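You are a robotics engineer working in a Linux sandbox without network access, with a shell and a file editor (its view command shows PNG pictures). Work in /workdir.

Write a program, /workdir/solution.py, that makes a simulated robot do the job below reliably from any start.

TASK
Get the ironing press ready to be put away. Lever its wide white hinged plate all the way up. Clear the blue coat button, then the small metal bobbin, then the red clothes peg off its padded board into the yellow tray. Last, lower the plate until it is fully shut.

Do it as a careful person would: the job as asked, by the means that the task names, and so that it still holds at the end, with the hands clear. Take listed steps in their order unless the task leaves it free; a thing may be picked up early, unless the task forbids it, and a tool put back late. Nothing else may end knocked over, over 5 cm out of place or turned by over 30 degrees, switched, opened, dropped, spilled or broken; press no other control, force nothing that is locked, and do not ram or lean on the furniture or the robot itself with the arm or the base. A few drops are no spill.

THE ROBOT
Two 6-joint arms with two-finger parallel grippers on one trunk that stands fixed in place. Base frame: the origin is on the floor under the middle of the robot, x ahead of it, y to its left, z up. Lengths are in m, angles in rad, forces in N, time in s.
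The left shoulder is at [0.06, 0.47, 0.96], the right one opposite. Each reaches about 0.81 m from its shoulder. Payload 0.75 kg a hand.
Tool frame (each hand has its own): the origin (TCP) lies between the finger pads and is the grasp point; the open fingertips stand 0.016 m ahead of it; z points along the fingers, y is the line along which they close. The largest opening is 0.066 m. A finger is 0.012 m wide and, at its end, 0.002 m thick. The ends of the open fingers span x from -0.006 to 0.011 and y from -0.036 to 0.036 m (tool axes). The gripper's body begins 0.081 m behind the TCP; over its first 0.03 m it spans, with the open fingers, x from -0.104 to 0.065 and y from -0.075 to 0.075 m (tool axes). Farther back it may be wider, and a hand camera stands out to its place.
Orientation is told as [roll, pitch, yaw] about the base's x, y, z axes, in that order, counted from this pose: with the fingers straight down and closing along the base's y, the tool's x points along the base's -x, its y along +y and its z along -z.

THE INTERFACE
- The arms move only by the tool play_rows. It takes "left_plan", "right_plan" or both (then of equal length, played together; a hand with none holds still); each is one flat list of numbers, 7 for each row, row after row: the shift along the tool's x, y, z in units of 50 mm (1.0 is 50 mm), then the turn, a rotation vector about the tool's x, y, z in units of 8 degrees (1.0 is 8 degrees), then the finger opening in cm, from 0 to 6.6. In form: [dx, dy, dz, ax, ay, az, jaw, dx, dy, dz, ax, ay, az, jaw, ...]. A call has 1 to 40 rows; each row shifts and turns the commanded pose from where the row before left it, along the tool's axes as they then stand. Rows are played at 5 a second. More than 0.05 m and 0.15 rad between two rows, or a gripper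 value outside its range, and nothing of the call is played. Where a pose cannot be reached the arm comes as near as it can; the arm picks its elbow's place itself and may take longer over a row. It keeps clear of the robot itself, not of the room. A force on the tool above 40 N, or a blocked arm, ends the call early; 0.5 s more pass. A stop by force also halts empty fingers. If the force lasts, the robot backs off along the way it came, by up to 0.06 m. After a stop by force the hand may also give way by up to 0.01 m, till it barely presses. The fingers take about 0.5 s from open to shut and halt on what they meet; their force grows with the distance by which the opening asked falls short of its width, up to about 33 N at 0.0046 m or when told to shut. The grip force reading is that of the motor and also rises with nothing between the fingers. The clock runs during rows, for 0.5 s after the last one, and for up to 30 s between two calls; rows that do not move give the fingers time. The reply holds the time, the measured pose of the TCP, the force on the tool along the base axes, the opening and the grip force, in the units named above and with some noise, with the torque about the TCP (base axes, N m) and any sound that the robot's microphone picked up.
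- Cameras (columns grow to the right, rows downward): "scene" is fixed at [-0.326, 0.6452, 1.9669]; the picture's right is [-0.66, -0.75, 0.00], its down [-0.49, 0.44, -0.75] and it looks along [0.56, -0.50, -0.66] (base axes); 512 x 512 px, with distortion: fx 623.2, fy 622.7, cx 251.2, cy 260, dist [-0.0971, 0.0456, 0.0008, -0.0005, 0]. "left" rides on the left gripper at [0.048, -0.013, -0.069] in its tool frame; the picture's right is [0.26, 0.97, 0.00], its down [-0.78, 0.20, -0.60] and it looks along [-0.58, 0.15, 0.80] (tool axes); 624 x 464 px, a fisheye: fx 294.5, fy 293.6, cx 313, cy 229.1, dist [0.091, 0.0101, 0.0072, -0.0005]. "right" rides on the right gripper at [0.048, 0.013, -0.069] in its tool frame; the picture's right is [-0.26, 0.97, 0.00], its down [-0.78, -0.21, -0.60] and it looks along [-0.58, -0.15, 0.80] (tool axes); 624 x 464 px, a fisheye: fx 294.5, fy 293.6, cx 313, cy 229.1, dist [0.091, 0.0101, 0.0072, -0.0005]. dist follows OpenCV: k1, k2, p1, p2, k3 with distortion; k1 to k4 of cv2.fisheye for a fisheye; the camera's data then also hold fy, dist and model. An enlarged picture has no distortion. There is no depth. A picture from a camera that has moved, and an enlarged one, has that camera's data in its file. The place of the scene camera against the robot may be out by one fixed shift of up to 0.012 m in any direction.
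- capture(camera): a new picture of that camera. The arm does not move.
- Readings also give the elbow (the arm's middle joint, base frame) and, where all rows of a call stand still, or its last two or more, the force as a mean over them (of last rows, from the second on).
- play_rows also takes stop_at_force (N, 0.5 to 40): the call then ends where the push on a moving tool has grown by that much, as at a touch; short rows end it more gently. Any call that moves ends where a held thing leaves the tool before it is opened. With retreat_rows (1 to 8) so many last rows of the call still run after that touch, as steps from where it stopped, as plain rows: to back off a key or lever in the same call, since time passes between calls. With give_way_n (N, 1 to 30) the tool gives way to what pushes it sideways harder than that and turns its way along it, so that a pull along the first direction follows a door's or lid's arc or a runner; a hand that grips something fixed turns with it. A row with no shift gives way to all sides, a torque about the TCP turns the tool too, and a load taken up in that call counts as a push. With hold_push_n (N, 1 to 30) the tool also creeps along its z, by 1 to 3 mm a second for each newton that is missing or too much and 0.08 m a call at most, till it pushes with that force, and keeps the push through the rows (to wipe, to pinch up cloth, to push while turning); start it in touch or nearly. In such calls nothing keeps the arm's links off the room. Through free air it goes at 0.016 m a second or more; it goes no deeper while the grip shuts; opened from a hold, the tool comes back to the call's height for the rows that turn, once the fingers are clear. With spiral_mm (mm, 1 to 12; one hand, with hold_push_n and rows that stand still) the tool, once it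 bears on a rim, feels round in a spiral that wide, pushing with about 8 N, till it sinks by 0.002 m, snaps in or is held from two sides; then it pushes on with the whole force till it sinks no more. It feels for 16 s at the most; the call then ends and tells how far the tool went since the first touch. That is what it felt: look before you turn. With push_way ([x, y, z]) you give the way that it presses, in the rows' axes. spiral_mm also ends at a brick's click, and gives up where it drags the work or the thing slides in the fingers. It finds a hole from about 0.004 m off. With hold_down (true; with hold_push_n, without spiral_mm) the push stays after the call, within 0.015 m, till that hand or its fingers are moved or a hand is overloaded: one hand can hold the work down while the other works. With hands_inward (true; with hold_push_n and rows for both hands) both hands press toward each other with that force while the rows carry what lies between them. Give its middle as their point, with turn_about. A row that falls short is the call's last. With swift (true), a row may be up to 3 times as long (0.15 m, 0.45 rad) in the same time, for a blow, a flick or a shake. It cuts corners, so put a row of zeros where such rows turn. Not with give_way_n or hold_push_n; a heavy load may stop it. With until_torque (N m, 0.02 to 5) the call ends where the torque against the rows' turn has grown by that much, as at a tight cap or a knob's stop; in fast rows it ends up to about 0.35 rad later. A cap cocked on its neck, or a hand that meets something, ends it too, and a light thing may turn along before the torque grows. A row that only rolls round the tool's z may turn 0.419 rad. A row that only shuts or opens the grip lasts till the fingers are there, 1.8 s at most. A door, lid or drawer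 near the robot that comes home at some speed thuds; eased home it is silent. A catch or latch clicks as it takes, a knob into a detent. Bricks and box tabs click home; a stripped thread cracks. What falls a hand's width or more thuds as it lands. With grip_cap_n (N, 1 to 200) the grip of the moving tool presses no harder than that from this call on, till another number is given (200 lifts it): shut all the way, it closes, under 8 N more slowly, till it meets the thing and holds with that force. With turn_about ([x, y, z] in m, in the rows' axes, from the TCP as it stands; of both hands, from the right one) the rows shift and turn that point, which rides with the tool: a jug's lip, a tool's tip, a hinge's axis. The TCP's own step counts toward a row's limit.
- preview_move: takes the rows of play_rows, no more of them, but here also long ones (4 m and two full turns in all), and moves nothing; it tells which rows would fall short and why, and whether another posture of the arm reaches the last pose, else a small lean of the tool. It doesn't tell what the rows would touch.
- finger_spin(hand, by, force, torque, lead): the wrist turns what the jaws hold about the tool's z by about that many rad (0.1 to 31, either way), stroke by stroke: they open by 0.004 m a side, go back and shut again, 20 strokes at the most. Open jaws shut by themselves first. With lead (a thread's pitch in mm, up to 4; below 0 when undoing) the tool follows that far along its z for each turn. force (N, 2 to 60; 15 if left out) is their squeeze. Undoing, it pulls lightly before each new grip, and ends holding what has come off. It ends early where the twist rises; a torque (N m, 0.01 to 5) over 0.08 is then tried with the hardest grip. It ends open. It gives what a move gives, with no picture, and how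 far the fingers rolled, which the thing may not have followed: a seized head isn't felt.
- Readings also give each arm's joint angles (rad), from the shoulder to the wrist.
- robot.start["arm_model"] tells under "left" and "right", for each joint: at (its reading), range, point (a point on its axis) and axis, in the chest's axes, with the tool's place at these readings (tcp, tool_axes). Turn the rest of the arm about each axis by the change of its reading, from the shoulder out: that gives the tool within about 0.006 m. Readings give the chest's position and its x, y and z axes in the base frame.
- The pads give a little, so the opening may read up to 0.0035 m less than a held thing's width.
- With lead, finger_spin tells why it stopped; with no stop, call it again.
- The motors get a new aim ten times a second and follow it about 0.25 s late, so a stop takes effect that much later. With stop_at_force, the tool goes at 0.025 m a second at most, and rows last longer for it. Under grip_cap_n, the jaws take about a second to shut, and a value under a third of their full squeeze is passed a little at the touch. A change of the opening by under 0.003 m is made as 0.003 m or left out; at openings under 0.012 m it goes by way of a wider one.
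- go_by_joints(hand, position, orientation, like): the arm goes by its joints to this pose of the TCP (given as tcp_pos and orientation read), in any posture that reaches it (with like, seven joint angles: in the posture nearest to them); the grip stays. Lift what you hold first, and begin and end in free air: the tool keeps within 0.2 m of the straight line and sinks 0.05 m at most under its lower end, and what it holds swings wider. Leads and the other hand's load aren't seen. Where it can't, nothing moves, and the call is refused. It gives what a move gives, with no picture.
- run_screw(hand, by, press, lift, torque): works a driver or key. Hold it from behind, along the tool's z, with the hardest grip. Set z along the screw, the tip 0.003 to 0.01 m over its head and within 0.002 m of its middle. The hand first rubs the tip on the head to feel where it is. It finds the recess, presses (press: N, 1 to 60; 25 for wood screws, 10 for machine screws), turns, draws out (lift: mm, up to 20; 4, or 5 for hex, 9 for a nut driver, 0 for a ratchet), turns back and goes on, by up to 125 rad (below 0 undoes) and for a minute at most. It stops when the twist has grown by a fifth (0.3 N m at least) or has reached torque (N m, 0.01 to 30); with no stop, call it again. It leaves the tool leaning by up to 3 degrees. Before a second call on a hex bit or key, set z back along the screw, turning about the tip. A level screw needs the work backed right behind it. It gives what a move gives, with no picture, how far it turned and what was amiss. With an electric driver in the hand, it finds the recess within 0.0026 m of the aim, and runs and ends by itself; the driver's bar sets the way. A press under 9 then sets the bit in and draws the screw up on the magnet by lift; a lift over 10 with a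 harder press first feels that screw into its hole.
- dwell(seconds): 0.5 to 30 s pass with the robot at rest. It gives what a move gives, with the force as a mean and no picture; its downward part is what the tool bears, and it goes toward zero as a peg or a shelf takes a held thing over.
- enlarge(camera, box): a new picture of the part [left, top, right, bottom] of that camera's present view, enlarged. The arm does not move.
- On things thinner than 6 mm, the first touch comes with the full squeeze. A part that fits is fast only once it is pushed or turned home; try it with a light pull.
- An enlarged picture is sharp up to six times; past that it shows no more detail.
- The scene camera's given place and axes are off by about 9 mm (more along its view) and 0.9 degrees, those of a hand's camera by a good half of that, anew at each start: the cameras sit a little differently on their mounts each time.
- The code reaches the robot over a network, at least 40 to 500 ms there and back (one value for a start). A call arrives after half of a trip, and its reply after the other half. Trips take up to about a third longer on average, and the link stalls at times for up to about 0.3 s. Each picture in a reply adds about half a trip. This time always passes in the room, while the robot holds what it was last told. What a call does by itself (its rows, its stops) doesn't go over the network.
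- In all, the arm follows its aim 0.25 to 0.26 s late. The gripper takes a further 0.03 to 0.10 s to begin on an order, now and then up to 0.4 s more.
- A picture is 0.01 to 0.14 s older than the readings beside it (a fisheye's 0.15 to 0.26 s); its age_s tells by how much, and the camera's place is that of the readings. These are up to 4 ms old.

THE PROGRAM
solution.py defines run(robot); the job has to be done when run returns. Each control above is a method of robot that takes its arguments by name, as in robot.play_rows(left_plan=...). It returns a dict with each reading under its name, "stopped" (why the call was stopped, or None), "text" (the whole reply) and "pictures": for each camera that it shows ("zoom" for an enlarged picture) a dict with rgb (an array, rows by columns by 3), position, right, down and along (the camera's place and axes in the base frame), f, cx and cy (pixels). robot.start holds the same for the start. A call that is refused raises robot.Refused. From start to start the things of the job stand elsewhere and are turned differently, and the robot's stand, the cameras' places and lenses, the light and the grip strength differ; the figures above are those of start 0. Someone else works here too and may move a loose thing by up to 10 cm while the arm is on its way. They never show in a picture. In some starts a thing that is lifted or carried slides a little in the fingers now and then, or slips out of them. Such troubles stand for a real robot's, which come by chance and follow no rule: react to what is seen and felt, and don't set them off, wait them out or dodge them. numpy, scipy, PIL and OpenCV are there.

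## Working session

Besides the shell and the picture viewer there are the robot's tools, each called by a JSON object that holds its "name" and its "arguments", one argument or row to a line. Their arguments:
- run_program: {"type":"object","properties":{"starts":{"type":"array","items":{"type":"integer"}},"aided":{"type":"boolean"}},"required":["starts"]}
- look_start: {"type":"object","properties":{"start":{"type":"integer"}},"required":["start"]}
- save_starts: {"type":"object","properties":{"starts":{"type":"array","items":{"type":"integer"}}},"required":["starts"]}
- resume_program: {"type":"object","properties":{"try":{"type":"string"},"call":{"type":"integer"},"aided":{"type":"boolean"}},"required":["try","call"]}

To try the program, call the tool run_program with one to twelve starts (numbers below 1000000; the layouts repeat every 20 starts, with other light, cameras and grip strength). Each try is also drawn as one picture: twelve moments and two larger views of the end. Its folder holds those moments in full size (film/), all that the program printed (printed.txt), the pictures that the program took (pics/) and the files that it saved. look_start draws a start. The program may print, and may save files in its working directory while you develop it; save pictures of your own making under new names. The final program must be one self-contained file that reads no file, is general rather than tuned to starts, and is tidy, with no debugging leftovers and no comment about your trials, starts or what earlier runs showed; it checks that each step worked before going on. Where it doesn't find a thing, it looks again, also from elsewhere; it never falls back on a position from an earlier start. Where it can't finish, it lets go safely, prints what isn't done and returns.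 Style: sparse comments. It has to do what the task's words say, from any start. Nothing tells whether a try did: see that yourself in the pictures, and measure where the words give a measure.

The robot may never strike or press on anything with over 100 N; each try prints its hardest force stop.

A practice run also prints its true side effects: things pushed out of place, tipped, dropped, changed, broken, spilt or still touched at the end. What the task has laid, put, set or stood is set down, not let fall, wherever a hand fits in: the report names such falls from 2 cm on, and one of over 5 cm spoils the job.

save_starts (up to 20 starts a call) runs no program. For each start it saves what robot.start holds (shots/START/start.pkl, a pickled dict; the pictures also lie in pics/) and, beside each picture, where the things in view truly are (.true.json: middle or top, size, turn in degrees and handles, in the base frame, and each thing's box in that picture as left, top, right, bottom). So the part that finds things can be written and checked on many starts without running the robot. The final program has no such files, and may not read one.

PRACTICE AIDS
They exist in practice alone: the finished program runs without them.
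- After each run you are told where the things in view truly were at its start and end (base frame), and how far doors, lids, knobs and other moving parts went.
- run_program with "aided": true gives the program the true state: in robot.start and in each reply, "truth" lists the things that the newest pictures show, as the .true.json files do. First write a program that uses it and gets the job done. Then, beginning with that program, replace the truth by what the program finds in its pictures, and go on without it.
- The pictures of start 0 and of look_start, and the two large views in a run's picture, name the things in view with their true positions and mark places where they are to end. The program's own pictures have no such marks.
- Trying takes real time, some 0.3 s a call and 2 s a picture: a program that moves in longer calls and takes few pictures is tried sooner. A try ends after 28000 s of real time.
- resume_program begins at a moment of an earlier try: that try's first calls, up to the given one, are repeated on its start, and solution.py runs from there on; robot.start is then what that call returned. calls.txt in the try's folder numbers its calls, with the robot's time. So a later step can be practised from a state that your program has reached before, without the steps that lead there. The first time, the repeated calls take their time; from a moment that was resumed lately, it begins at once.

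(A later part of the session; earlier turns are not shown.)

{"name": "run_program", "arguments": {
  "starts": [1,2,3,5,7,8,10,11,14,16,18,19],
  "aided": true
}}

```text
start 1: the program ran to its end; ended at 13 s after 7 calls; force stops 0; side effects: press shoe is still touched; picture: runs/007_start1/film.png
truly, at the start (base frame, m): ironing press plate middle [0.54, -0.04, 0.998], turned to 25.0 degrees (shut 0.0, open 60.0); coat button middle [0.47, -0.02, 0.887], turned 90.0 degrees; battery tray middle [0.326, 0.094, 0.811], turned -91.0 degrees; empty bobbin middle [0.46, 0.06, 0.891], turned 90.0 degrees; clothes peg middle [0.445, 0.15, 0.89], turned 90.0 degrees; sewing machine stitch dial middle [0.498, 0.53, 1.0], turned to 0.0 degrees (shut 0.0, open 180.0); red thread spool middle [0.59, 0.53, 1.106], turned 90.0 degrees; sewing machine handwheel middle [0.57, 0.468, 1.02], turned to 0.0 degrees (shut 0.0, open 360.0); sewing machine run switch middle [0.497, 0.53, 0.905], turned to -0.0 degrees (shut 0.0, open 50.0); bobbin winder spindle middle [0.58, 0.65, 1.083], turned to 0.0 degrees (shut 0.0, open 360.0); sewing machine winder switch middle [0.57, 0.71, 1.093], turned to -0.0 degrees (shut 0.0, open 50.0); sewing machine middle [0.545, 0.71, 0.97], turned -90.0 degrees
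truly, at the end (base frame, m): ironing press plate middle [0.537, -0.04, 0.986], turned to 21.1 degrees (shut 0.0, open 60.0); coat button middle [0.47, -0.02, 0.887], turned 90.0 degrees; battery tray middle [0.326, 0.094, 0.811], turned -91.0 degrees; empty bobbin middle [0.46, 0.06, 0.891], turned 90.0 degrees; clothes peg middle [0.445, 0.15, 0.89], turned 90.0 degrees; ironing press heat dial middle [0.427, 0.09, 0.834], turned to 0.0 degrees (shut 0.0, open 180.0); ironing press heating shoe middle [0.521, -0.04, 0.961], turned to -2.2 degrees (shut -2.0, open 2.0); right sewing drawer middle [0.456, 0.0, 0.684], slid to 0.0 (shut 0.0, open 0.32); ironing press middle [0.57, -0.04, 0.875], turned -90.0 degrees
truly, parts that move: ironing press plate turns from 0 (shut) to 60 (open) degrees: 25 at the start, 21.1 to 25 on the way, 21.1 at the end; sewing machine stitch dial turns from 0 (shut) to 180 (open) degrees: 0 at the start, 0 to 0 on the way, 0 at the end; sewing machine handwheel turns from 0 (shut) to 360 (open) degrees: 0 at the start, 0 to 0 on the way, 0 at the end; sewing machine run switch turns from 0 (shut) to 50 (open) degrees: -0 at the start, -0 to -0 on the way, -0 at the end; bobbin winder spindle turns from 0 (shut) to 360 (open) degrees: 0 at the start, 0 to 0 on the way, 0 at the end; sewing machine winder switch turns from 0 (shut) to 50 (open) degrees: -0 at the start, -0 to -0 on the way, -0 at the end; ironing press heat dial turns from 0 (shut) to 180 (open) degrees: 0 at the start, 0 to 0 on the way, 0 at the end; ironing press heating shoe turns from -2 (shut) to 2 (open) degrees: 0.7 at the start, -2.2 to 0.7 on the way, -2.2 at the end

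start 2: the program ran to its end; ended at 13 s after 7 calls; force stops 0; side effects: none; picture: runs/007_start2/film.png
truly, at the start (base frame, m): ironing press plate middle [0.59, -0.09, 0.998], turned to 25.0 degrees (shut 0.0, open 60.0); coat button middle [0.52, -0.07, 0.887], turned 90.0 degrees; battery tray middle [0.371, 0.149, 0.811], turned -84.0 degrees; empty bobbin middle [0.51, 0.01, 0.891], turned 90.0 degrees; clothes peg middle [0.495, 0.1, 0.89], turned 90.0 degrees; sewing machine stitch dial middle [0.548, 0.48, 1.0], turned to 0.0 degrees (shut 0.0, open 180.0); red thread spool middle [0.64, 0.48, 1.106], turned 90.0 degrees; sewing machine handwheel middle [0.62, 0.418, 1.02], turned to 0.0 degrees (shut 0.0, open 360.0); sewing machine run switch middle [0.547, 0.48, 0.905], turned to -0.0 degrees (shut 0.0, open 50.0); bobbin winder spindle middle [0.63, 0.6, 1.083], turned to 0.0 degrees (shut 0.0, open 360.0); sewing machine winder switch middle [0.62, 0.66, 1.093], turned to -0.0 degrees (shut 0.0, open 50.0); sewing machine middle [0.595, 0.66, 0.97], turned -90.0 degrees
truly, at the end (base frame, m): ironing press plate middle [0.59, -0.09, 0.998], turned to 25.0 degrees (shut 0.0, open 60.0); coat button middle [0.52, -0.07, 0.887], turned 90.0 degrees; battery tray middle [0.371, 0.149, 0.811], turned -84.0 degrees; empty bobbin middle [0.51, 0.01, 0.891], turned 90.0 degrees; clothes peg middle [0.495, 0.1, 0.89], turned 90.0 degrees; ironing press heat dial middle [0.477, 0.04, 0.834], turned to 0.0 degrees (shut 0.0, open 180.0); sewing machine run switch middle [0.547, 0.48, 0.905], turned to -0.0 degrees (shut 0.0, open 50.0); sewing machine stitch dial middle [0.548, 0.48, 1.0], turned to 0.0 degrees (shut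 0.0, open 180.0); sewing machine handwheel middle [0.62, 0.418, 1.02], turned to 0.0 degrees (shut 0.0, open 360.0); ironing press heating shoe middle [0.572, -0.09, 0.973], turned to 0.7 degrees (shut -2.0, open 2.0); right sewing drawer middle [0.506, -0.05, 0.684], slid to 0.0 (shut 0.0, open 0.32); red thread spool middle [0.64, 0.48, 1.106], turned 90.0 degrees
truly, parts that move: ironing press plate turns from 0 (shut) to 60 (open) degrees: 25 at the start, 25 to 25 on the way, 25 at the end; sewing machine stitch dial turns from 0 (shut) to 180 (open) degrees: 0 at the start, 0 to 0 on the way, 0 at the end; sewing machine handwheel turns from 0 (shut) to 360 (open) degrees: 0 at the start, 0 to 0 on the way, 0 at the end; sewing machine run switch turns from 0 (shut) to 50 (open) degrees: -0 at the start, -0 to -0 on the way, -0 at the end; bobbin winder spindle turns from 0 (shut) to 360 (open) degrees: 0 at the start, 0 to 0 on the way, 0 at the end; sewing machine winder switch turns from 0 (shut) to 50 (open) degrees: -0 at the start, -0 to -0 on the way, -0 at the end; ironing press heating shoe turns from -2 (shut) to 2 (open) degrees: 0.7 at the start, 0.7 to 0.7 on the way, 0.7 at the end; ironing press heat dial turns from 0 (shut) to 180 (open) degrees: 0 at the start, 0 to 0 on the way, 0 at the end

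start 3: the program ran to its end; ended at 10 s after 7 calls; force stops 0; side effects: none; picture: runs/007_start3/film.png
truly, at the start (base frame, m): ironing press plate middle [0.59, -0.04, 0.998], turned to 25.0 degrees (shut 0.0, open 60.0); coat button middle [0.52, -0.02, 0.887], turned 90.0 degrees; battery tray middle [0.369, 0.118, 0.811], turned -87.0 degrees; empty bobbin middle [0.51, 0.06, 0.891], turned 90.0 degrees; clothes peg middle [0.495, 0.15, 0.89], turned 90.0 degrees; sewing machine stitch dial middle [0.548, 0.53, 1.0], turned to 0.0 degrees (shut 0.0, open 180.0); red thread spool middle [0.64, 0.53, 1.106], turned 90.0 degrees; sewing machine handwheel middle [0.62, 0.468, 1.02], turned to 0.0 degrees (shut 0.0, open 360.0); sewing machine run switch middle [0.547, 0.53, 0.905], turned to -0.0 degrees (shut 0.0, open 50.0); bobbin winder spindle middle [0.63, 0.65, 1.083], turned to 0.0 degrees (shut 0.0, open 360.0); sewing machine middle [0.595, 0.71, 0.97], turned -90.0 degrees
truly, at the end (base frame, m): ironing press plate middle [0.59, -0.04, 0.998], turned to 25.0 degrees (shut 0.0, open 60.0); coat button middle [0.52, -0.02, 0.887], turned 90.0 degrees; battery tray middle [0.369, 0.118, 0.811], turned -87.0 degrees; empty bobbin middle [0.51, 0.06, 0.891], turned 90.0 degrees; clothes peg middle [0.495, 0.15, 0.89], turned 90.0 degrees; ironing press heat dial middle [0.477, 0.09, 0.834], turned to 0.0 degrees (shut 0.0, open 180.0); sewing machine run switch middle [0.547, 0.53, 0.905], turned to -0.0 degrees (shut 0.0, open 50.0); sewing machine stitch dial middle [0.548, 0.53, 1.0], turned to 0.0 degrees (shut 0.0, open 180.0); ironing press heating shoe middle [0.572, -0.04, 0.973], turned to 0.7 degrees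 (shut -2.0, open 2.0); right sewing drawer middle [0.506, 0.0, 0.684], slid to 0.0 (shut 0.0, open 0.32); sewing machine handwheel middle [0.62, 0.468, 1.02], turned to 0.0 degrees (shut 0.0, open 360.0); ironing press middle [0.62, -0.04, 0.875], turned -90.0 degrees
truly, parts that move: ironing press plate turns from 0 (shut) to 60 (open) degrees: 25 at the start, 25 to 25 on the way, 25 at the end; sewing machine stitch dial turns from 0 (shut) to 180 (open) degrees: 0 at the start, 0 to 0 on the way, 0 at the end; sewing machine handwheel turns from 0 (shut) to 360 (open) degrees: 0 at the start, 0 to 0 on the way, 0 at the end; sewing machine run switch turns from 0 (shut) to 50 (open) degrees: -0 at the start, -0 to -0 on the way, -0 at the end; bobbin winder spindle turns from 0 (shut) to 360 (open) degrees: 0 at the start, 0 to 0 on the way, 0 at the end; ironing press heating shoe turns from -2 (shut) to 2 (open) degrees: 0.7 at the start, 0.7 to 0.7 on the way, 0.7 at the end; ironing press heat dial turns from 0 (shut) to 180 (open) degrees: 0 at the start, 0 to 0 on the way, 0 at the end; right sewing drawer slides from 0 (shut) to 320 (open) mm: 0 at the start, 0 to 0 on the way, 0 at the end

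start 5: the program ran to its end; ended at 10 s after 7 calls; force stops 0; side effects: none; picture: runs/007_start5/film.png
truly, at the start (base frame, m): ironing press plate middle [0.59, -0.09, 0.998], turned to 25.0 degrees (shut 0.0, open 60.0); coat button middle [0.52, -0.07, 0.887], turned 90.0 degrees; battery tray middle [0.374, 0.211, 0.811], turned -88.0 degrees; empty bobbin middle [0.51, 0.01, 0.891], turned 90.0 degrees; clothes peg middle [0.495, 0.1, 0.89], turned 90.0 degrees; sewing machine stitch dial middle [0.548, 0.48, 1.0], turned to 0.0 degrees (shut 0.0, open 180.0); red thread spool middle [0.64, 0.48, 1.106], turned 90.0 degrees; sewing machine handwheel middle [0.62, 0.418, 1.02], turned to 0.0 degrees (shut 0.0, open 360.0); sewing machine run switch middle [0.547, 0.48, 0.905], turned to -0.0 degrees (shut 0.0, open 50.0); bobbin winder spindle middle [0.63, 0.6, 1.083], turned to 0.0 degrees (shut 0.0, open 360.0); sewing machine winder switch middle [0.62, 0.66, 1.093], turned to -0.0 degrees (shut 0.0, open 50.0); sewing machine middle [0.595, 0.66, 0.97], turned -90.0 degrees
truly, at the end (base frame, m): ironing press plate middle [0.59, -0.09, 0.998], turned to 25.0 degrees (shut 0.0, open 60.0); coat button middle [0.52, -0.07, 0.887], turned 90.0 degrees; battery tray middle [0.374, 0.211, 0.811], turned -88.0 degrees; empty bobbin middle [0.51, 0.01, 0.891], turned 90.0 degrees; clothes peg middle [0.495, 0.1, 0.89], turned 90.0 degrees; ironing press heat dial middle [0.477, 0.04, 0.834], turned to 0.0 degrees (shut 0.0, open 180.0); sewing machine run switch middle [0.547, 0.48, 0.905], turned to -0.0 degrees (shut 0.0, open 50.0); sewing machine stitch dial middle [0.548, 0.48, 1.0], turned to 0.0 degrees (shut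 0.0, open 180.0); sewing machine handwheel middle [0.62, 0.418, 1.02], turned to 0.0 degrees (shut 0.0, open 360.0); right sewing drawer middle [0.506, -0.05, 0.684], slid to 0.0 (shut 0.0, open 0.32); ironing press heating shoe middle [0.572, -0.09, 0.973], turned to 0.7 degrees (shut -2.0, open 2.0); red thread spool middle [0.64, 0.48, 1.106], turned 90.0 degrees
truly, parts that move: ironing press plate turns from 0 (shut) to 60 (open) degrees: 25 at the start, 25 to 25 on the way, 25 at the end; sewing machine stitch dial turns from 0 (shut) to 180 (open) degrees: 0 at the start, 0 to 0 on the way, 0 at the end; sewing machine handwheel turns from 0 (shut) to 360 (open) degrees: 0 at the start, 0 to 0 on the way, 0 at the end; sewing machine run switch turns from 0 (shut) to 50 (open) degrees: -0 at the start, -0 to -0 on the way, -0 at the end; bobbin winder spindle turns from 0 (shut) to 360 (open) degrees: 0 at the start, 0 to 0 on the way, 0 at the end; sewing machine winder switch turns from 0 (shut) to 50 (open) degrees: -0 at the start, -0 to -0 on the way, -0 at the end; ironing press heating shoe turns from -2 (shut) to 2 (open) degrees: 0.7 at the start, 0.7 to 0.7 on the way, 0.7 at the end; right sewing drawer slides from 0 (shut) to 320 (open) mm: 0 at the start, 0 to 0 on the way, 0 at the end

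start 7: the program ran to its end; ended at 10 s after 7 calls; force stops 1, the hardest at 40 N; side effects: press plate is still touched; picture: runs/007_start7/film.png
truly, at the start (base frame, m): ironing press plate middle [0.54, 0.01, 0.998], turned to 25.0 degrees (shut 0.0, open 60.0); coat button middle [0.47, 0.03, 0.887], turned 90.0 degrees; battery tray middle [0.318, 0.179, 0.811], turned 91.0 degrees; empty bobbin middle [0.46, 0.11, 0.891], turned 90.0 degrees; clothes peg middle [0.445, 0.2, 0.89], turned 90.0 degrees; sewing machine stitch dial middle [0.498, 0.58, 1.0], turned to 0.0 degrees (shut 0.0, open 180.0); sewing machine handwheel middle [0.57, 0.518, 1.02], turned to 0.0 degrees (shut 0.0, open 360.0); red thread spool middle [0.59, 0.58, 1.106], turned 90.0 degrees; sewing machine run switch middle [0.497, 0.58, 0.905], turned to -0.0 degrees (shut 0.0, open 50.0); bobbin winder spindle middle [0.58, 0.7, 1.083], turned to 0.0 degrees (shut 0.0, open 360.0); sewing machine middle [0.545, 0.76, 0.97], turned -90.0 degrees
truly, at the end (base frame, m): ironing press plate middle [0.54, 0.01, 0.996], turned to 24.5 degrees (shut 0.0, open 60.0); coat button middle [0.47, 0.03, 0.887], turned 90.0 degrees; battery tray middle [0.318, 0.179, 0.811], turned 91.0 degrees; empty bobbin middle [0.46, 0.11, 0.891], turned 90.0 degrees; clothes peg middle [0.445, 0.2, 0.89], turned 90.0 degrees; ironing press heat dial middle [0.427, 0.14, 0.834], turned to 0.0 degrees (shut 0.0, open 180.0); ironing press heating shoe middle [0.522, 0.01, 0.971], turned to 0.5 degrees (shut -2.0, open 2.0); right sewing drawer middle [0.456, 0.05, 0.684], slid to 0.0 (shut 0.0, open 0.32); ironing press middle [0.57, 0.01, 0.875], turned -90.0 degrees
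truly, parts that move: ironing press plate turns from 0 (shut) to 60 (open) degrees: 25 at the start, 24.5 to 25 on the way, 24.5 at the end; sewing machine stitch dial turns from 0 (shut) to 180 (open) degrees: 0 at the start, 0 to 0 on the way, 0 at the end; sewing machine handwheel turns from 0 (shut) to 360 (open) degrees: 0 at the start, 0 to 0 on the way, 0 at the end; sewing machine run switch turns from 0 (shut) to 50 (open) degrees: -0 at the start, -0 to -0 on the way, -0 at the end; bobbin winder spindle turns from 0 (shut) to 360 (open) degrees: 0 at the start, 0 to 0 on the way, 0 at the end; ironing press heating shoe turns from -2 (shut) to 2 (open) degrees: 0.7 at the start, 0.5 to 0.7 on the way, 0.5 at the end; ironing press heat dial turns from 0 (shut) to 180 (open) degrees: 0 at the start, 0 to 0 on the way, 0 at the end; right sewing drawer slides from 0 (shut) to 320 (open) mm: 0 at the start, 0 to 0 on the way, 0 at the end

start 8: the program ran to its end; ended at 11 s after 7 calls; force stops 0; side effects: none; picture: runs/007_start8/film.png
truly, at the start (base frame, m): ironing press plate middle [0.59, -0.04, 0.998], turned to 25.0 degrees (shut 0.0, open 60.0); coat button middle [0.52, -0.02, 0.887], turned 90.0 degrees; battery tray middle [0.376, 0.127, 0.811], turned 91.0 degrees; empty bobbin middle [0.51, 0.06, 0.891], turned 90.0 degrees; clothes peg middle [0.495, 0.15, 0.89], turned 90.0 degrees; sewing machine stitch dial middle [0.548, 0.53, 1.0], turned to 0.0 degrees (shut 0.0, open 180.0); sewing machine handwheel middle [0.62, 0.468, 1.02], turned to 0.0 degrees (shut 0.0, open 360.0); red thread spool middle [0.64, 0.53, 1.106], turned 90.0 degrees; sewing machine run switch middle [0.547, 0.53, 0.905], turned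 to -0.0 degrees (shut 0.0, open 50.0); bobbin winder spindle middle [0.63, 0.65, 1.083], turned to 0.0 degrees (shut 0.0, open 360.0); sewing machine winder switch middle [0.62, 0.71, 1.093], turned to -0.0 degrees (shut 0.0, open 50.0); sewing machine middle [0.595, 0.71, 0.97], turned -90.0 degrees
truly, at the end (base frame, m): ironing press plate middle [0.59, -0.04, 0.998], turned to 25.0 degrees (shut 0.0, open 60.0); coat button middle [0.52, -0.02, 0.887], turned 90.0 degrees; battery tray middle [0.376, 0.127, 0.811], turned 91.0 degrees; empty bobbin middle [0.51, 0.06, 0.891], turned 90.0 degrees; clothes peg middle [0.495, 0.15, 0.89], turned 90.0 degrees; ironing press heat dial middle [0.477, 0.09, 0.834], turned to 0.0 degrees (shut 0.0, open 180.0); sewing machine run switch middle [0.547, 0.53, 0.905], turned to -0.0 degrees (shut 0.0, open 50.0); sewing machine stitch dial middle [0.548, 0.53, 1.0], turned to 0.0 degrees (shut 0.0, open 180.0); sewing machine handwheel middle [0.62, 0.468, 1.02], turned to 0.0 degrees (shut 0.0, open 360.0); ironing press heating shoe middle [0.572, -0.04, 0.973], turned to 0.7 degrees (shut -2.0, open 2.0); right sewing drawer middle [0.506, 0.0, 0.684], slid to 0.0 (shut 0.0, open 0.32); ironing press middle [0.62, -0.04, 0.875], turned -90.0 degrees
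truly, parts that move: ironing press plate turns from 0 (shut) to 60 (open) degrees: 25 at the start, 25 to 25 on the way, 25 at the end; sewing machine stitch dial turns from 0 (shut) to 180 (open) degrees: 0 at the start, 0 to 0 on the way, 0 at the end; sewing machine handwheel turns from 0 (shut) to 360 (open) degrees: 0 at the start, 0 to 0 on the way, 0 at the end; sewing machine run switch turns from 0 (shut) to 50 (open) degrees: -0 at the start, -0 to -0 on the way, -0 at the end; bobbin winder spindle turns from 0 (shut) to 360 (open) degrees: 0 at the start, 0 to 0 on the way, 0 at the end; sewing machine winder switch turns from 0 (shut) to 50 (open) degrees: -0 at the start, -0 to -0 on the way, -0 at the end; ironing press heat dial turns from 0 (shut) to 180 (open) degrees: 0 at the start, 0 to 0 on the way, 0 at the end; ironing press heating shoe turns from -2 (shut) to 2 (open) degrees: 0.7 at the start, 0.7 to 0.7 on the way, 0.7 at the end

start 10: the program ran to its end; ended at 12 s after 7 calls; force stops 0; side effects: none; picture: runs/007_start10/film.png
truly, at the start (base frame, m): ironing press plate middle [0.59, 0.01, 0.998], turned to 25.0 degrees (shut 0.0, open 60.0); coat button middle [0.52, 0.03, 0.887], turned 90.0 degrees; battery tray middle [0.39, 0.21, 0.811], turned 90.0 degrees; empty bobbin middle [0.51, 0.11, 0.891], turned 90.0 degrees; clothes peg middle [0.495, 0.2, 0.89], turned 90.0 degrees; sewing machine stitch dial middle [0.548, 0.58, 1.0], turned to 0.0 degrees (shut 0.0, open 180.0); sewing machine handwheel middle [0.62, 0.518, 1.02], turned to 0.0 degrees (shut 0.0, open 360.0); red thread spool middle [0.64, 0.58, 1.106], turned 90.0 degrees; sewing machine run switch middle [0.547, 0.58,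 0.905], turned to -0.0 degrees (shut 0.0, open 50.0); bobbin winder spindle middle [0.63, 0.7, 1.083], turned to 0.0 degrees (shut 0.0, open 360.0)
truly, at the end (base frame, m): ironing press plate middle [0.59, 0.01, 0.998], turned to 25.0 degrees (shut 0.0, open 60.0); coat button middle [0.52, 0.03, 0.887], turned 90.0 degrees; battery tray middle [0.39, 0.21, 0.811], turned 90.0 degrees; empty bobbin middle [0.51, 0.11, 0.891], turned 90.0 degrees; clothes peg middle [0.495, 0.2, 0.89], turned 90.0 degrees; ironing press heat dial middle [0.477, 0.14, 0.834], turned to 0.0 degrees (shut 0.0, open 180.0); ironing press heating shoe middle [0.572, 0.01, 0.973], turned to 0.7 degrees (shut -2.0, open 2.0); right sewing drawer middle [0.506, 0.05, 0.684], slid to 0.0 (shut 0.0, open 0.32); ironing press middle [0.62, 0.01, 0.875], turned -90.0 degrees
truly, parts that move: ironing press plate turns from 0 (shut) to 60 (open) degrees: 25 at the start, 25 to 25 on the way, 25 at the end; sewing machine stitch dial turns from 0 (shut) to 180 (open) degrees: 0 at the start, 0 to 0 on the way, 0 at the end; sewing machine handwheel turns from 0 (shut) to 360 (open) degrees: 0 at the start, 0 to 0 on the way, 0 at the end; sewing machine run switch turns from 0 (shut) to 50 (open) degrees: -0 at the start, -0 to -0 on the way, -0 at the end; bobbin winder spindle turns from 0 (shut) to 360 (open) degrees: 0 at the start, 0 to 0 on the way, 0 at the end; ironing press heating shoe turns from -2 (shut) to 2 (open) degrees: 0.7 at the start, 0.7 to 0.7 on the way, 0.7 at the end; ironing press heat dial turns from 0 (shut) to 180 (open) degrees: 0 at the start, 0 to 0 on the way, 0 at the end; right sewing drawer slides from 0 (shut) to 320 (open) mm: 0 at the start, 0 to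 0 on the way, 0 at the end

start 11: the program ran to its end; ended at 10 s after 7 calls; force stops 1, the hardest at 50 N; side effects: press plate is still touched; picture: runs/007_start11/film.png
truly, at the start (base frame, m): ironing press plate middle [0.54, -0.09, 0.998], turned to 25.0 degrees (shut 0.0, open 60.0); coat button middle [0.47, -0.07, 0.887], turned 90.0 degrees; battery tray middle [0.34, 0.11, 0.811], turned 90.0 degrees; empty bobbin middle [0.46, 0.01, 0.891], turned 90.0 degrees; clothes peg middle [0.445, 0.1, 0.89], turned 90.0 degrees; sewing machine stitch dial middle [0.498, 0.48, 1.0], turned to 0.0 degrees (shut 0.0, open 180.0); red thread spool middle [0.59, 0.48, 1.106], turned 90.0 degrees; sewing machine handwheel middle [0.57, 0.418, 1.02], turned to 0.0 degrees (shut 0.0, open 360.0); bobbin winder spindle middle [0.58, 0.6, 1.083], turned to 0.0 degrees (shut 0.0, open 360.0); sewing machine run switch middle [0.497, 0.48, 0.905], turned to -0.0 degrees (shut 0.0, open 50.0); sewing machine winder switch middle [0.57, 0.66, 1.093], turned to -0.0 degrees (shut 0.0, open 50.0); sewing machine middle [0.545, 0.66, 0.97], turned -90.0 degrees
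truly, at the end (base frame, m): ironing press plate middle [0.539, -0.09, 0.993], turned to 23.5 degrees (shut 0.0, open 60.0); coat button middle [0.47, -0.07, 0.887], turned 90.0 degrees; battery tray middle [0.34, 0.11, 0.811], turned 90.0 degrees; empty bobbin middle [0.46, 0.01, 0.891], turned 90.0 degrees; clothes peg middle [0.445, 0.1, 0.89], turned 90.0 degrees; ironing press heat dial middle [0.427, 0.04, 0.834], turned to 0.0 degrees (shut 0.0, open 180.0); sewing machine run switch middle [0.497, 0.48, 0.905], turned to -0.0 degrees (shut 0.0, open 50.0); sewing machine handwheel middle [0.57, 0.418, 1.02], turned to 0.0 degrees (shut 0.0, open 360.0); ironing press heating shoe middle [0.522, -0.09, 0.968], turned to 0.6 degrees (shut -2.0, open 2.0); red thread spool middle [0.59, 0.48, 1.106], turned 90.0 degrees; right sewing drawer middle [0.456, -0.05, 0.684], slid to 0.0 (shut 0.0, open 0.32)
truly, parts that move: ironing press plate turns from 0 (shut) to 60 (open) degrees: 25 at the start, 23.5 to 25 on the way, 23.5 at the end; sewing machine stitch dial turns from 0 (shut) to 180 (open) degrees: 0 at the start, 0 to 0 on the way, 0 at the end; sewing machine handwheel turns from 0 (shut) to 360 (open) degrees: 0 at the start, 0 to 0 on the way, 0 at the end; bobbin winder spindle turns from 0 (shut) to 360 (open) degrees: 0 at the start, 0 to 0 on the way, 0 at the end; sewing machine run switch turns from 0 (shut) to 50 (open) degrees: -0 at the start, -0 to -0 on the way, -0 at the end; sewing machine winder switch turns from 0 (shut) to 50 (open) degrees: -0 at the start, -0 to -0 on the way, -0 at the end; ironing press heat dial turns from 0 (shut) to 180 (open) degrees: 0 at the start, 0 to 0 on the way, 0 at the end; ironing press heating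 shoe turns from -2 (shut) to 2 (open) degrees: 0.7 at the start, 0.6 to 0.7 on the way, 0.6 at the end

start 14: the program ran to its end; ended at 10 s after 7 calls; force stops 1, the hardest at 48 N; side effects: press plate is still touched; picture: runs/007_start14/film.png
truly, at the start (base frame, m): ironing press plate middle [0.54, -0.09, 0.998], turned to 25.0 degrees (shut 0.0, open 60.0); coat button middle [0.47, -0.07, 0.887], turned 90.0 degrees; battery tray middle [0.34, 0.11, 0.811], turned 90.0 degrees; empty bobbin middle [0.46, 0.01, 0.891], turned 90.0 degrees; clothes peg middle [0.445, 0.1, 0.89], turned 90.0 degrees; sewing machine stitch dial middle [0.498, 0.48, 1.0], turned to 0.0 degrees (shut 0.0, open 180.0); red thread spool middle [0.59, 0.48, 1.106], turned 90.0 degrees; sewing machine handwheel middle [0.57, 0.418, 1.02], turned to 0.0 degrees (shut 0.0, open 360.0); bobbin winder spindle middle [0.58, 0.6, 1.083], turned to 0.0 degrees (shut 0.0, open 360.0); sewing machine run switch middle [0.497, 0.48, 0.905], turned to -0.0 degrees (shut 0.0, open 50.0); sewing machine winder switch middle [0.57, 0.66, 1.093], turned to -0.0 degrees (shut 0.0, open 50.0); sewing machine middle [0.545, 0.66, 0.97], turned -90.0 degrees
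truly, at the end (base frame, m): ironing press plate middle [0.539, -0.09, 0.992], turned to 23.1 degrees (shut 0.0, open 60.0); coat button middle [0.47, -0.07, 0.887], turned 90.0 degrees; battery tray middle [0.34, 0.11, 0.811], turned 90.0 degrees; empty bobbin middle [0.46, 0.01, 0.891], turned 90.0 degrees; clothes peg middle [0.445, 0.1, 0.89], turned 90.0 degrees; ironing press heat dial middle [0.427, 0.04, 0.834], turned to 0.0 degrees (shut 0.0, open 180.0); sewing machine run switch middle [0.497, 0.48, 0.905], turned to -0.0 degrees (shut 0.0, open 50.0); sewing machine handwheel middle [0.57, 0.418, 1.02], turned to 0.0 degrees (shut 0.0, open 360.0); ironing press heating shoe middle [0.522, -0.09, 0.967], turned to 0.5 degrees (shut -2.0, open 2.0); right sewing drawer middle [0.456, -0.05, 0.684], slid to 0.0 (shut 0.0, open 0.32); red thread spool middle [0.59, 0.48, 1.106], turned 90.0 degrees; ironing press middle [0.57, -0.09, 0.875], turned -90.0 degrees
truly, parts that move: ironing press plate turns from 0 (shut) to 60 (open) degrees: 25 at the start, 23.1 to 25 on the way, 23.1 at the end; sewing machine stitch dial turns from 0 (shut) to 180 (open) degrees: 0 at the start, 0 to 0 on the way, 0 at the end; sewing machine handwheel turns from 0 (shut) to 360 (open) degrees: 0 at the start, 0 to 0 on the way, 0 at the end; bobbin winder spindle turns from 0 (shut) to 360 (open) degrees: 0 at the start, 0 to 0 on the way, 0 at the end; sewing machine run switch turns from 0 (shut) to 50 (open) degrees: -0 at the start, -0 to -0 on the way, -0 at the end; sewing machine winder switch turns from 0 (shut) to 50 (open) degrees: -0 at the start, -0 to -0 on the way, -0 at the end; ironing press heating shoe turns from -2 (shut) to 2 (open) degrees: 0.7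 at the start, 0.5 to 0.7 on the way, 0.5 at the end; right sewing drawer slides from 0 (shut) to 320 (open) mm: 0 at the start, 0 to 0 on the way, 0 at the end

start 16: the program ran to its end; ended at 10 s after 7 calls; force stops 1, the hardest at 48 N; side effects: press plate is still touched; picture: runs/007_start16/film.png
truly, at the start (base frame, m): ironing press plate middle [0.54, -0.04, 0.998], turned to 25.0 degrees (shut 0.0, open 60.0); coat button middle [0.47, -0.02, 0.887], turned 90.0 degrees; battery tray middle [0.34, 0.16, 0.811], turned 90.0 degrees; empty bobbin middle [0.46, 0.06, 0.891], turned 90.0 degrees; clothes peg middle [0.445, 0.15, 0.89], turned 90.0 degrees; sewing machine stitch dial middle [0.498, 0.53, 1.0], turned to 0.0 degrees (shut 0.0, open 180.0); red thread spool middle [0.59, 0.53, 1.106], turned 90.0 degrees; sewing machine handwheel middle [0.57, 0.468, 1.02], turned to 0.0 degrees (shut 0.0, open 360.0); sewing machine run switch middle [0.497, 0.53, 0.905], turned to -0.0 degrees (shut 0.0, open 50.0); bobbin winder spindle middle [0.58, 0.65, 1.083], turned to 0.0 degrees (shut 0.0, open 360.0); sewing machine middle [0.545, 0.71, 0.97], turned -90.0 degrees
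truly, at the end (base frame, m): ironing press plate middle [0.539, -0.04, 0.994], turned to 23.7 degrees (shut 0.0, open 60.0); coat button middle [0.47, -0.02, 0.887], turned 90.0 degrees; battery tray middle [0.34, 0.16, 0.811], turned 90.0 degrees; empty bobbin middle [0.46, 0.06, 0.891], turned 90.0 degrees; clothes peg middle [0.445, 0.15, 0.89], turned 90.0 degrees; ironing press heat dial middle [0.427, 0.09, 0.834], turned to 0.0 degrees (shut 0.0, open 180.0); ironing press heating shoe middle [0.522, -0.04, 0.969], turned to 0.6 degrees (shut -2.0, open 2.0); right sewing drawer middle [0.456, 0.0, 0.684], slid to 0.0 (shut 0.0, open 0.32); ironing press middle [0.57, -0.04, 0.875], turned -90.0 degrees
truly, parts that move: ironing press plate turns from 0 (shut) to 60 (open) degrees: 25 at the start, 23.7 to 25 on the way, 23.7 at the end; sewing machine stitch dial turns from 0 (shut) to 180 (open) degrees: 0 at the start, 0 to 0 on the way, 0 at the end; sewing machine handwheel turns from 0 (shut) to 360 (open) degrees: 0 at the start, 0 to 0 on the way, 0 at the end; sewing machine run switch turns from 0 (shut) to 50 (open) degrees: -0 at the start, -0 to -0 on the way, -0 at the end; bobbin winder spindle turns from 0 (shut) to 360 (open) degrees: 0 at the start, 0 to 0 on the way, 0 at the end; ironing press heating shoe turns from -2 (shut) to 2 (open) degrees: 0.7 at the start, 0.6 to 0.7 on the way, 0.6 at the end; right sewing drawer slides from 0 (shut) to 320 (open) mm: 0 at the start, 0 to 0 on the way, 0 at the end; ironing press heat dial turns from 0 (shut) to 180 (open) degrees: 0 at the start, 0 to 0 on the way, 0 at the end

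start 18: the program ran to its end; ended at 11 s after 7 calls; force stops 1, the hardest at 40 N; side effects: press shoe is still touched; picture: runs/007_start18/film.png
truly, at the start (base frame, m): ironing press plate middle [0.54, -0.04, 0.998], turned to 25.0 degrees (shut 0.0, open 60.0); coat button middle [0.47, -0.02, 0.887], turned 90.0 degrees; battery tray middle [0.34, 0.16, 0.811], turned 90.0 degrees; empty bobbin middle [0.46, 0.06, 0.891], turned 90.0 degrees; clothes peg middle [0.445, 0.15, 0.89], turned 90.0 degrees; sewing machine stitch dial middle [0.498, 0.53, 1.0], turned to 0.0 degrees (shut 0.0, open 180.0); red thread spool middle [0.59, 0.53, 1.106], turned 90.0 degrees; sewing machine handwheel middle [0.57, 0.468, 1.02], turned to 0.0 degrees (shut 0.0, open 360.0); sewing machine run switch middle [0.497, 0.53, 0.905], turned to -0.0 degrees (shut 0.0, open 50.0); bobbin winder spindle middle [0.58, 0.65, 1.083], turned to 0.0 degrees (shut 0.0, open 360.0); sewing machine winder switch middle [0.57, 0.71, 1.093], turned to -0.0 degrees (shut 0.0, open 50.0); sewing machine middle [0.545, 0.71, 0.97], turned -90.0 degrees
truly, at the end (base frame, m): ironing press plate middle [0.539, -0.04, 0.994], turned to 23.7 degrees (shut 0.0, open 60.0); coat button middle [0.47, -0.02, 0.887], turned 90.0 degrees; battery tray middle [0.34, 0.16, 0.811], turned 90.0 degrees; empty bobbin middle [0.46, 0.06, 0.891], turned 90.0 degrees; clothes peg middle [0.445, 0.15, 0.89], turned 90.0 degrees; ironing press heat dial middle [0.427, 0.09, 0.834], turned to 0.0 degrees (shut 0.0, open 180.0); sewing machine run switch middle [0.497, 0.53, 0.905], turned to -0.0 degrees (shut 0.0, open 50.0); sewing machine stitch dial middle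 [0.498, 0.53, 1.0], turned to 0.0 degrees (shut 0.0, open 180.0); sewing machine handwheel middle [0.57, 0.468, 1.02], turned to 0.0 degrees (shut 0.0, open 360.0); ironing press heating shoe middle [0.522, -0.04, 0.969], turned to 0.6 degrees (shut -2.0, open 2.0); right sewing drawer middle [0.456, 0.0, 0.684], slid to 0.0 (shut 0.0, open 0.32); ironing press middle [0.57, -0.04, 0.875], turned -90.0 degrees; red thread spool middle [0.59, 0.53, 1.106], turned 90.0 degrees
truly, parts that move: ironing press plate turns from 0 (shut) to 60 (open) degrees: 25 at the start, 23.7 to 25 on the way, 23.7 at the end; sewing machine stitch dial turns from 0 (shut) to 180 (open) degrees: 0 at the start, 0 to 0 on the way, 0 at the end; sewing machine handwheel turns from 0 (shut) to 360 (open) degrees: 0 at the start, 0 to 0 on the way, 0 at the end; sewing machine run switch turns from 0 (shut) to 50 (open) degrees: -0 at the start, -0 to -0 on the way, -0 at the end; bobbin winder spindle turns from 0 (shut) to 360 (open) degrees: 0 at the start, 0 to 0 on the way, 0 at the end; sewing machine winder switch turns from 0 (shut) to 50 (open) degrees: -0 at the start, -0 to -0 on the way, -0 at the end; ironing press heat dial turns from 0 (shut) to 180 (open) degrees: 0 at the start, 0 to 0 on the way, 0 at the end; ironing press heating shoe turns from -2 (shut) to 2 (open) degrees: 0.7 at the start, 0.6 to 0.8 on the way, 0.6 at the end

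start 19: the program ran to its end; ended at 11 s after 7 calls; force stops 1, the hardest at 51 N; side effects: press plate is still touched; picture: runs/007_start19/film.png
truly, at the start (base frame, m): ironing press plate middle [0.54, -0.04, 0.998], turned to 25.0 degrees (shut 0.0, open 60.0); coat button middle [0.47, -0.02, 0.887], turned 90.0 degrees; battery tray middle [0.34, 0.16, 0.811], turned 90.0 degrees; empty bobbin middle [0.46, 0.06, 0.891], turned 90.0 degrees; clothes peg middle [0.445, 0.15, 0.89], turned 90.0 degrees; sewing machine stitch dial middle [0.498, 0.53, 1.0], turned to 0.0 degrees (shut 0.0, open 180.0); red thread spool middle [0.59, 0.53, 1.106], turned 90.0 degrees; sewing machine handwheel middle [0.57, 0.468, 1.02], turned to 0.0 degrees (shut 0.0, open 360.0); sewing machine run switch middle [0.497, 0.53, 0.905], turned to -0.0 degrees (shut 0.0, open 50.0); bobbin winder spindle middle [0.58, 0.65, 1.083], turned to 0.0 degrees (shut 0.0, open 360.0); sewing machine winder switch middle [0.57, 0.71, 1.093], turned to -0.0 degrees (shut 0.0, open 50.0); sewing machine middle [0.545, 0.71, 0.97], turned -90.0 degrees
truly, at the end (base frame, m): ironing press plate middle [0.539, -0.04, 0.991], turned to 22.9 degrees (shut 0.0, open 60.0); coat button middle [0.47, -0.02, 0.887], turned 90.0 degrees; battery tray middle [0.34, 0.16, 0.811], turned 90.0 degrees; empty bobbin middle [0.46, 0.06, 0.891], turned 90.0 degrees; clothes peg middle [0.445, 0.15, 0.89], turned 90.0 degrees; ironing press heat dial middle [0.427, 0.09, 0.834], turned to 0.0 degrees (shut 0.0, open 180.0); sewing machine stitch dial middle [0.498, 0.53, 1.0], turned to 0.0 degrees (shut 0.0, open 180.0); ironing press heating shoe middle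 [0.522, -0.04, 0.966], turned to 0.5 degrees (shut -2.0, open 2.0); sewing machine handwheel middle [0.57, 0.468, 1.02], turned to 0.0 degrees (shut 0.0, open 360.0); right sewing drawer middle [0.456, 0.0, 0.684], slid to 0.0 (shut 0.0, open 0.32); ironing press middle [0.57, -0.04, 0.875], turned -90.0 degrees; red thread spool middle [0.59, 0.53, 1.106], turned 90.0 degrees
truly, parts that move: ironing press plate turns from 0 (shut) to 60 (open) degrees: 25 at the start, 22.9 to 25 on the way, 22.9 at the end; sewing machine stitch dial turns from 0 (shut) to 180 (open) degrees: 0 at the start, 0 to 0 on the way, 0 at the end; sewing machine handwheel turns from 0 (shut) to 360 (open) degrees: 0 at the start, 0 to 0 on the way, 0 at the end; sewing machine run switch turns from 0 (shut) to 50 (open) degrees: -0 at the start, -0 to -0 on the way, -0 at the end; bobbin winder spindle turns from 0 (shut) to 360 (open) degrees: 0 at the start, 0 to 0 on the way, 0 at the end; sewing machine winder switch turns from 0 (shut) to 50 (open) degrees: -0 at the start, -0 to -0 on the way, -0 at the end; ironing press heating shoe turns from -2 (shut) to 2 (open) degrees: 0.7 at the start, 0.5 to 0.7 on the way, 0.5 at the end; right sewing drawer slides from 0 (shut) to 320 (open) mm: 0 at the start, 0 to 0 on the way, 0 at the end
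```

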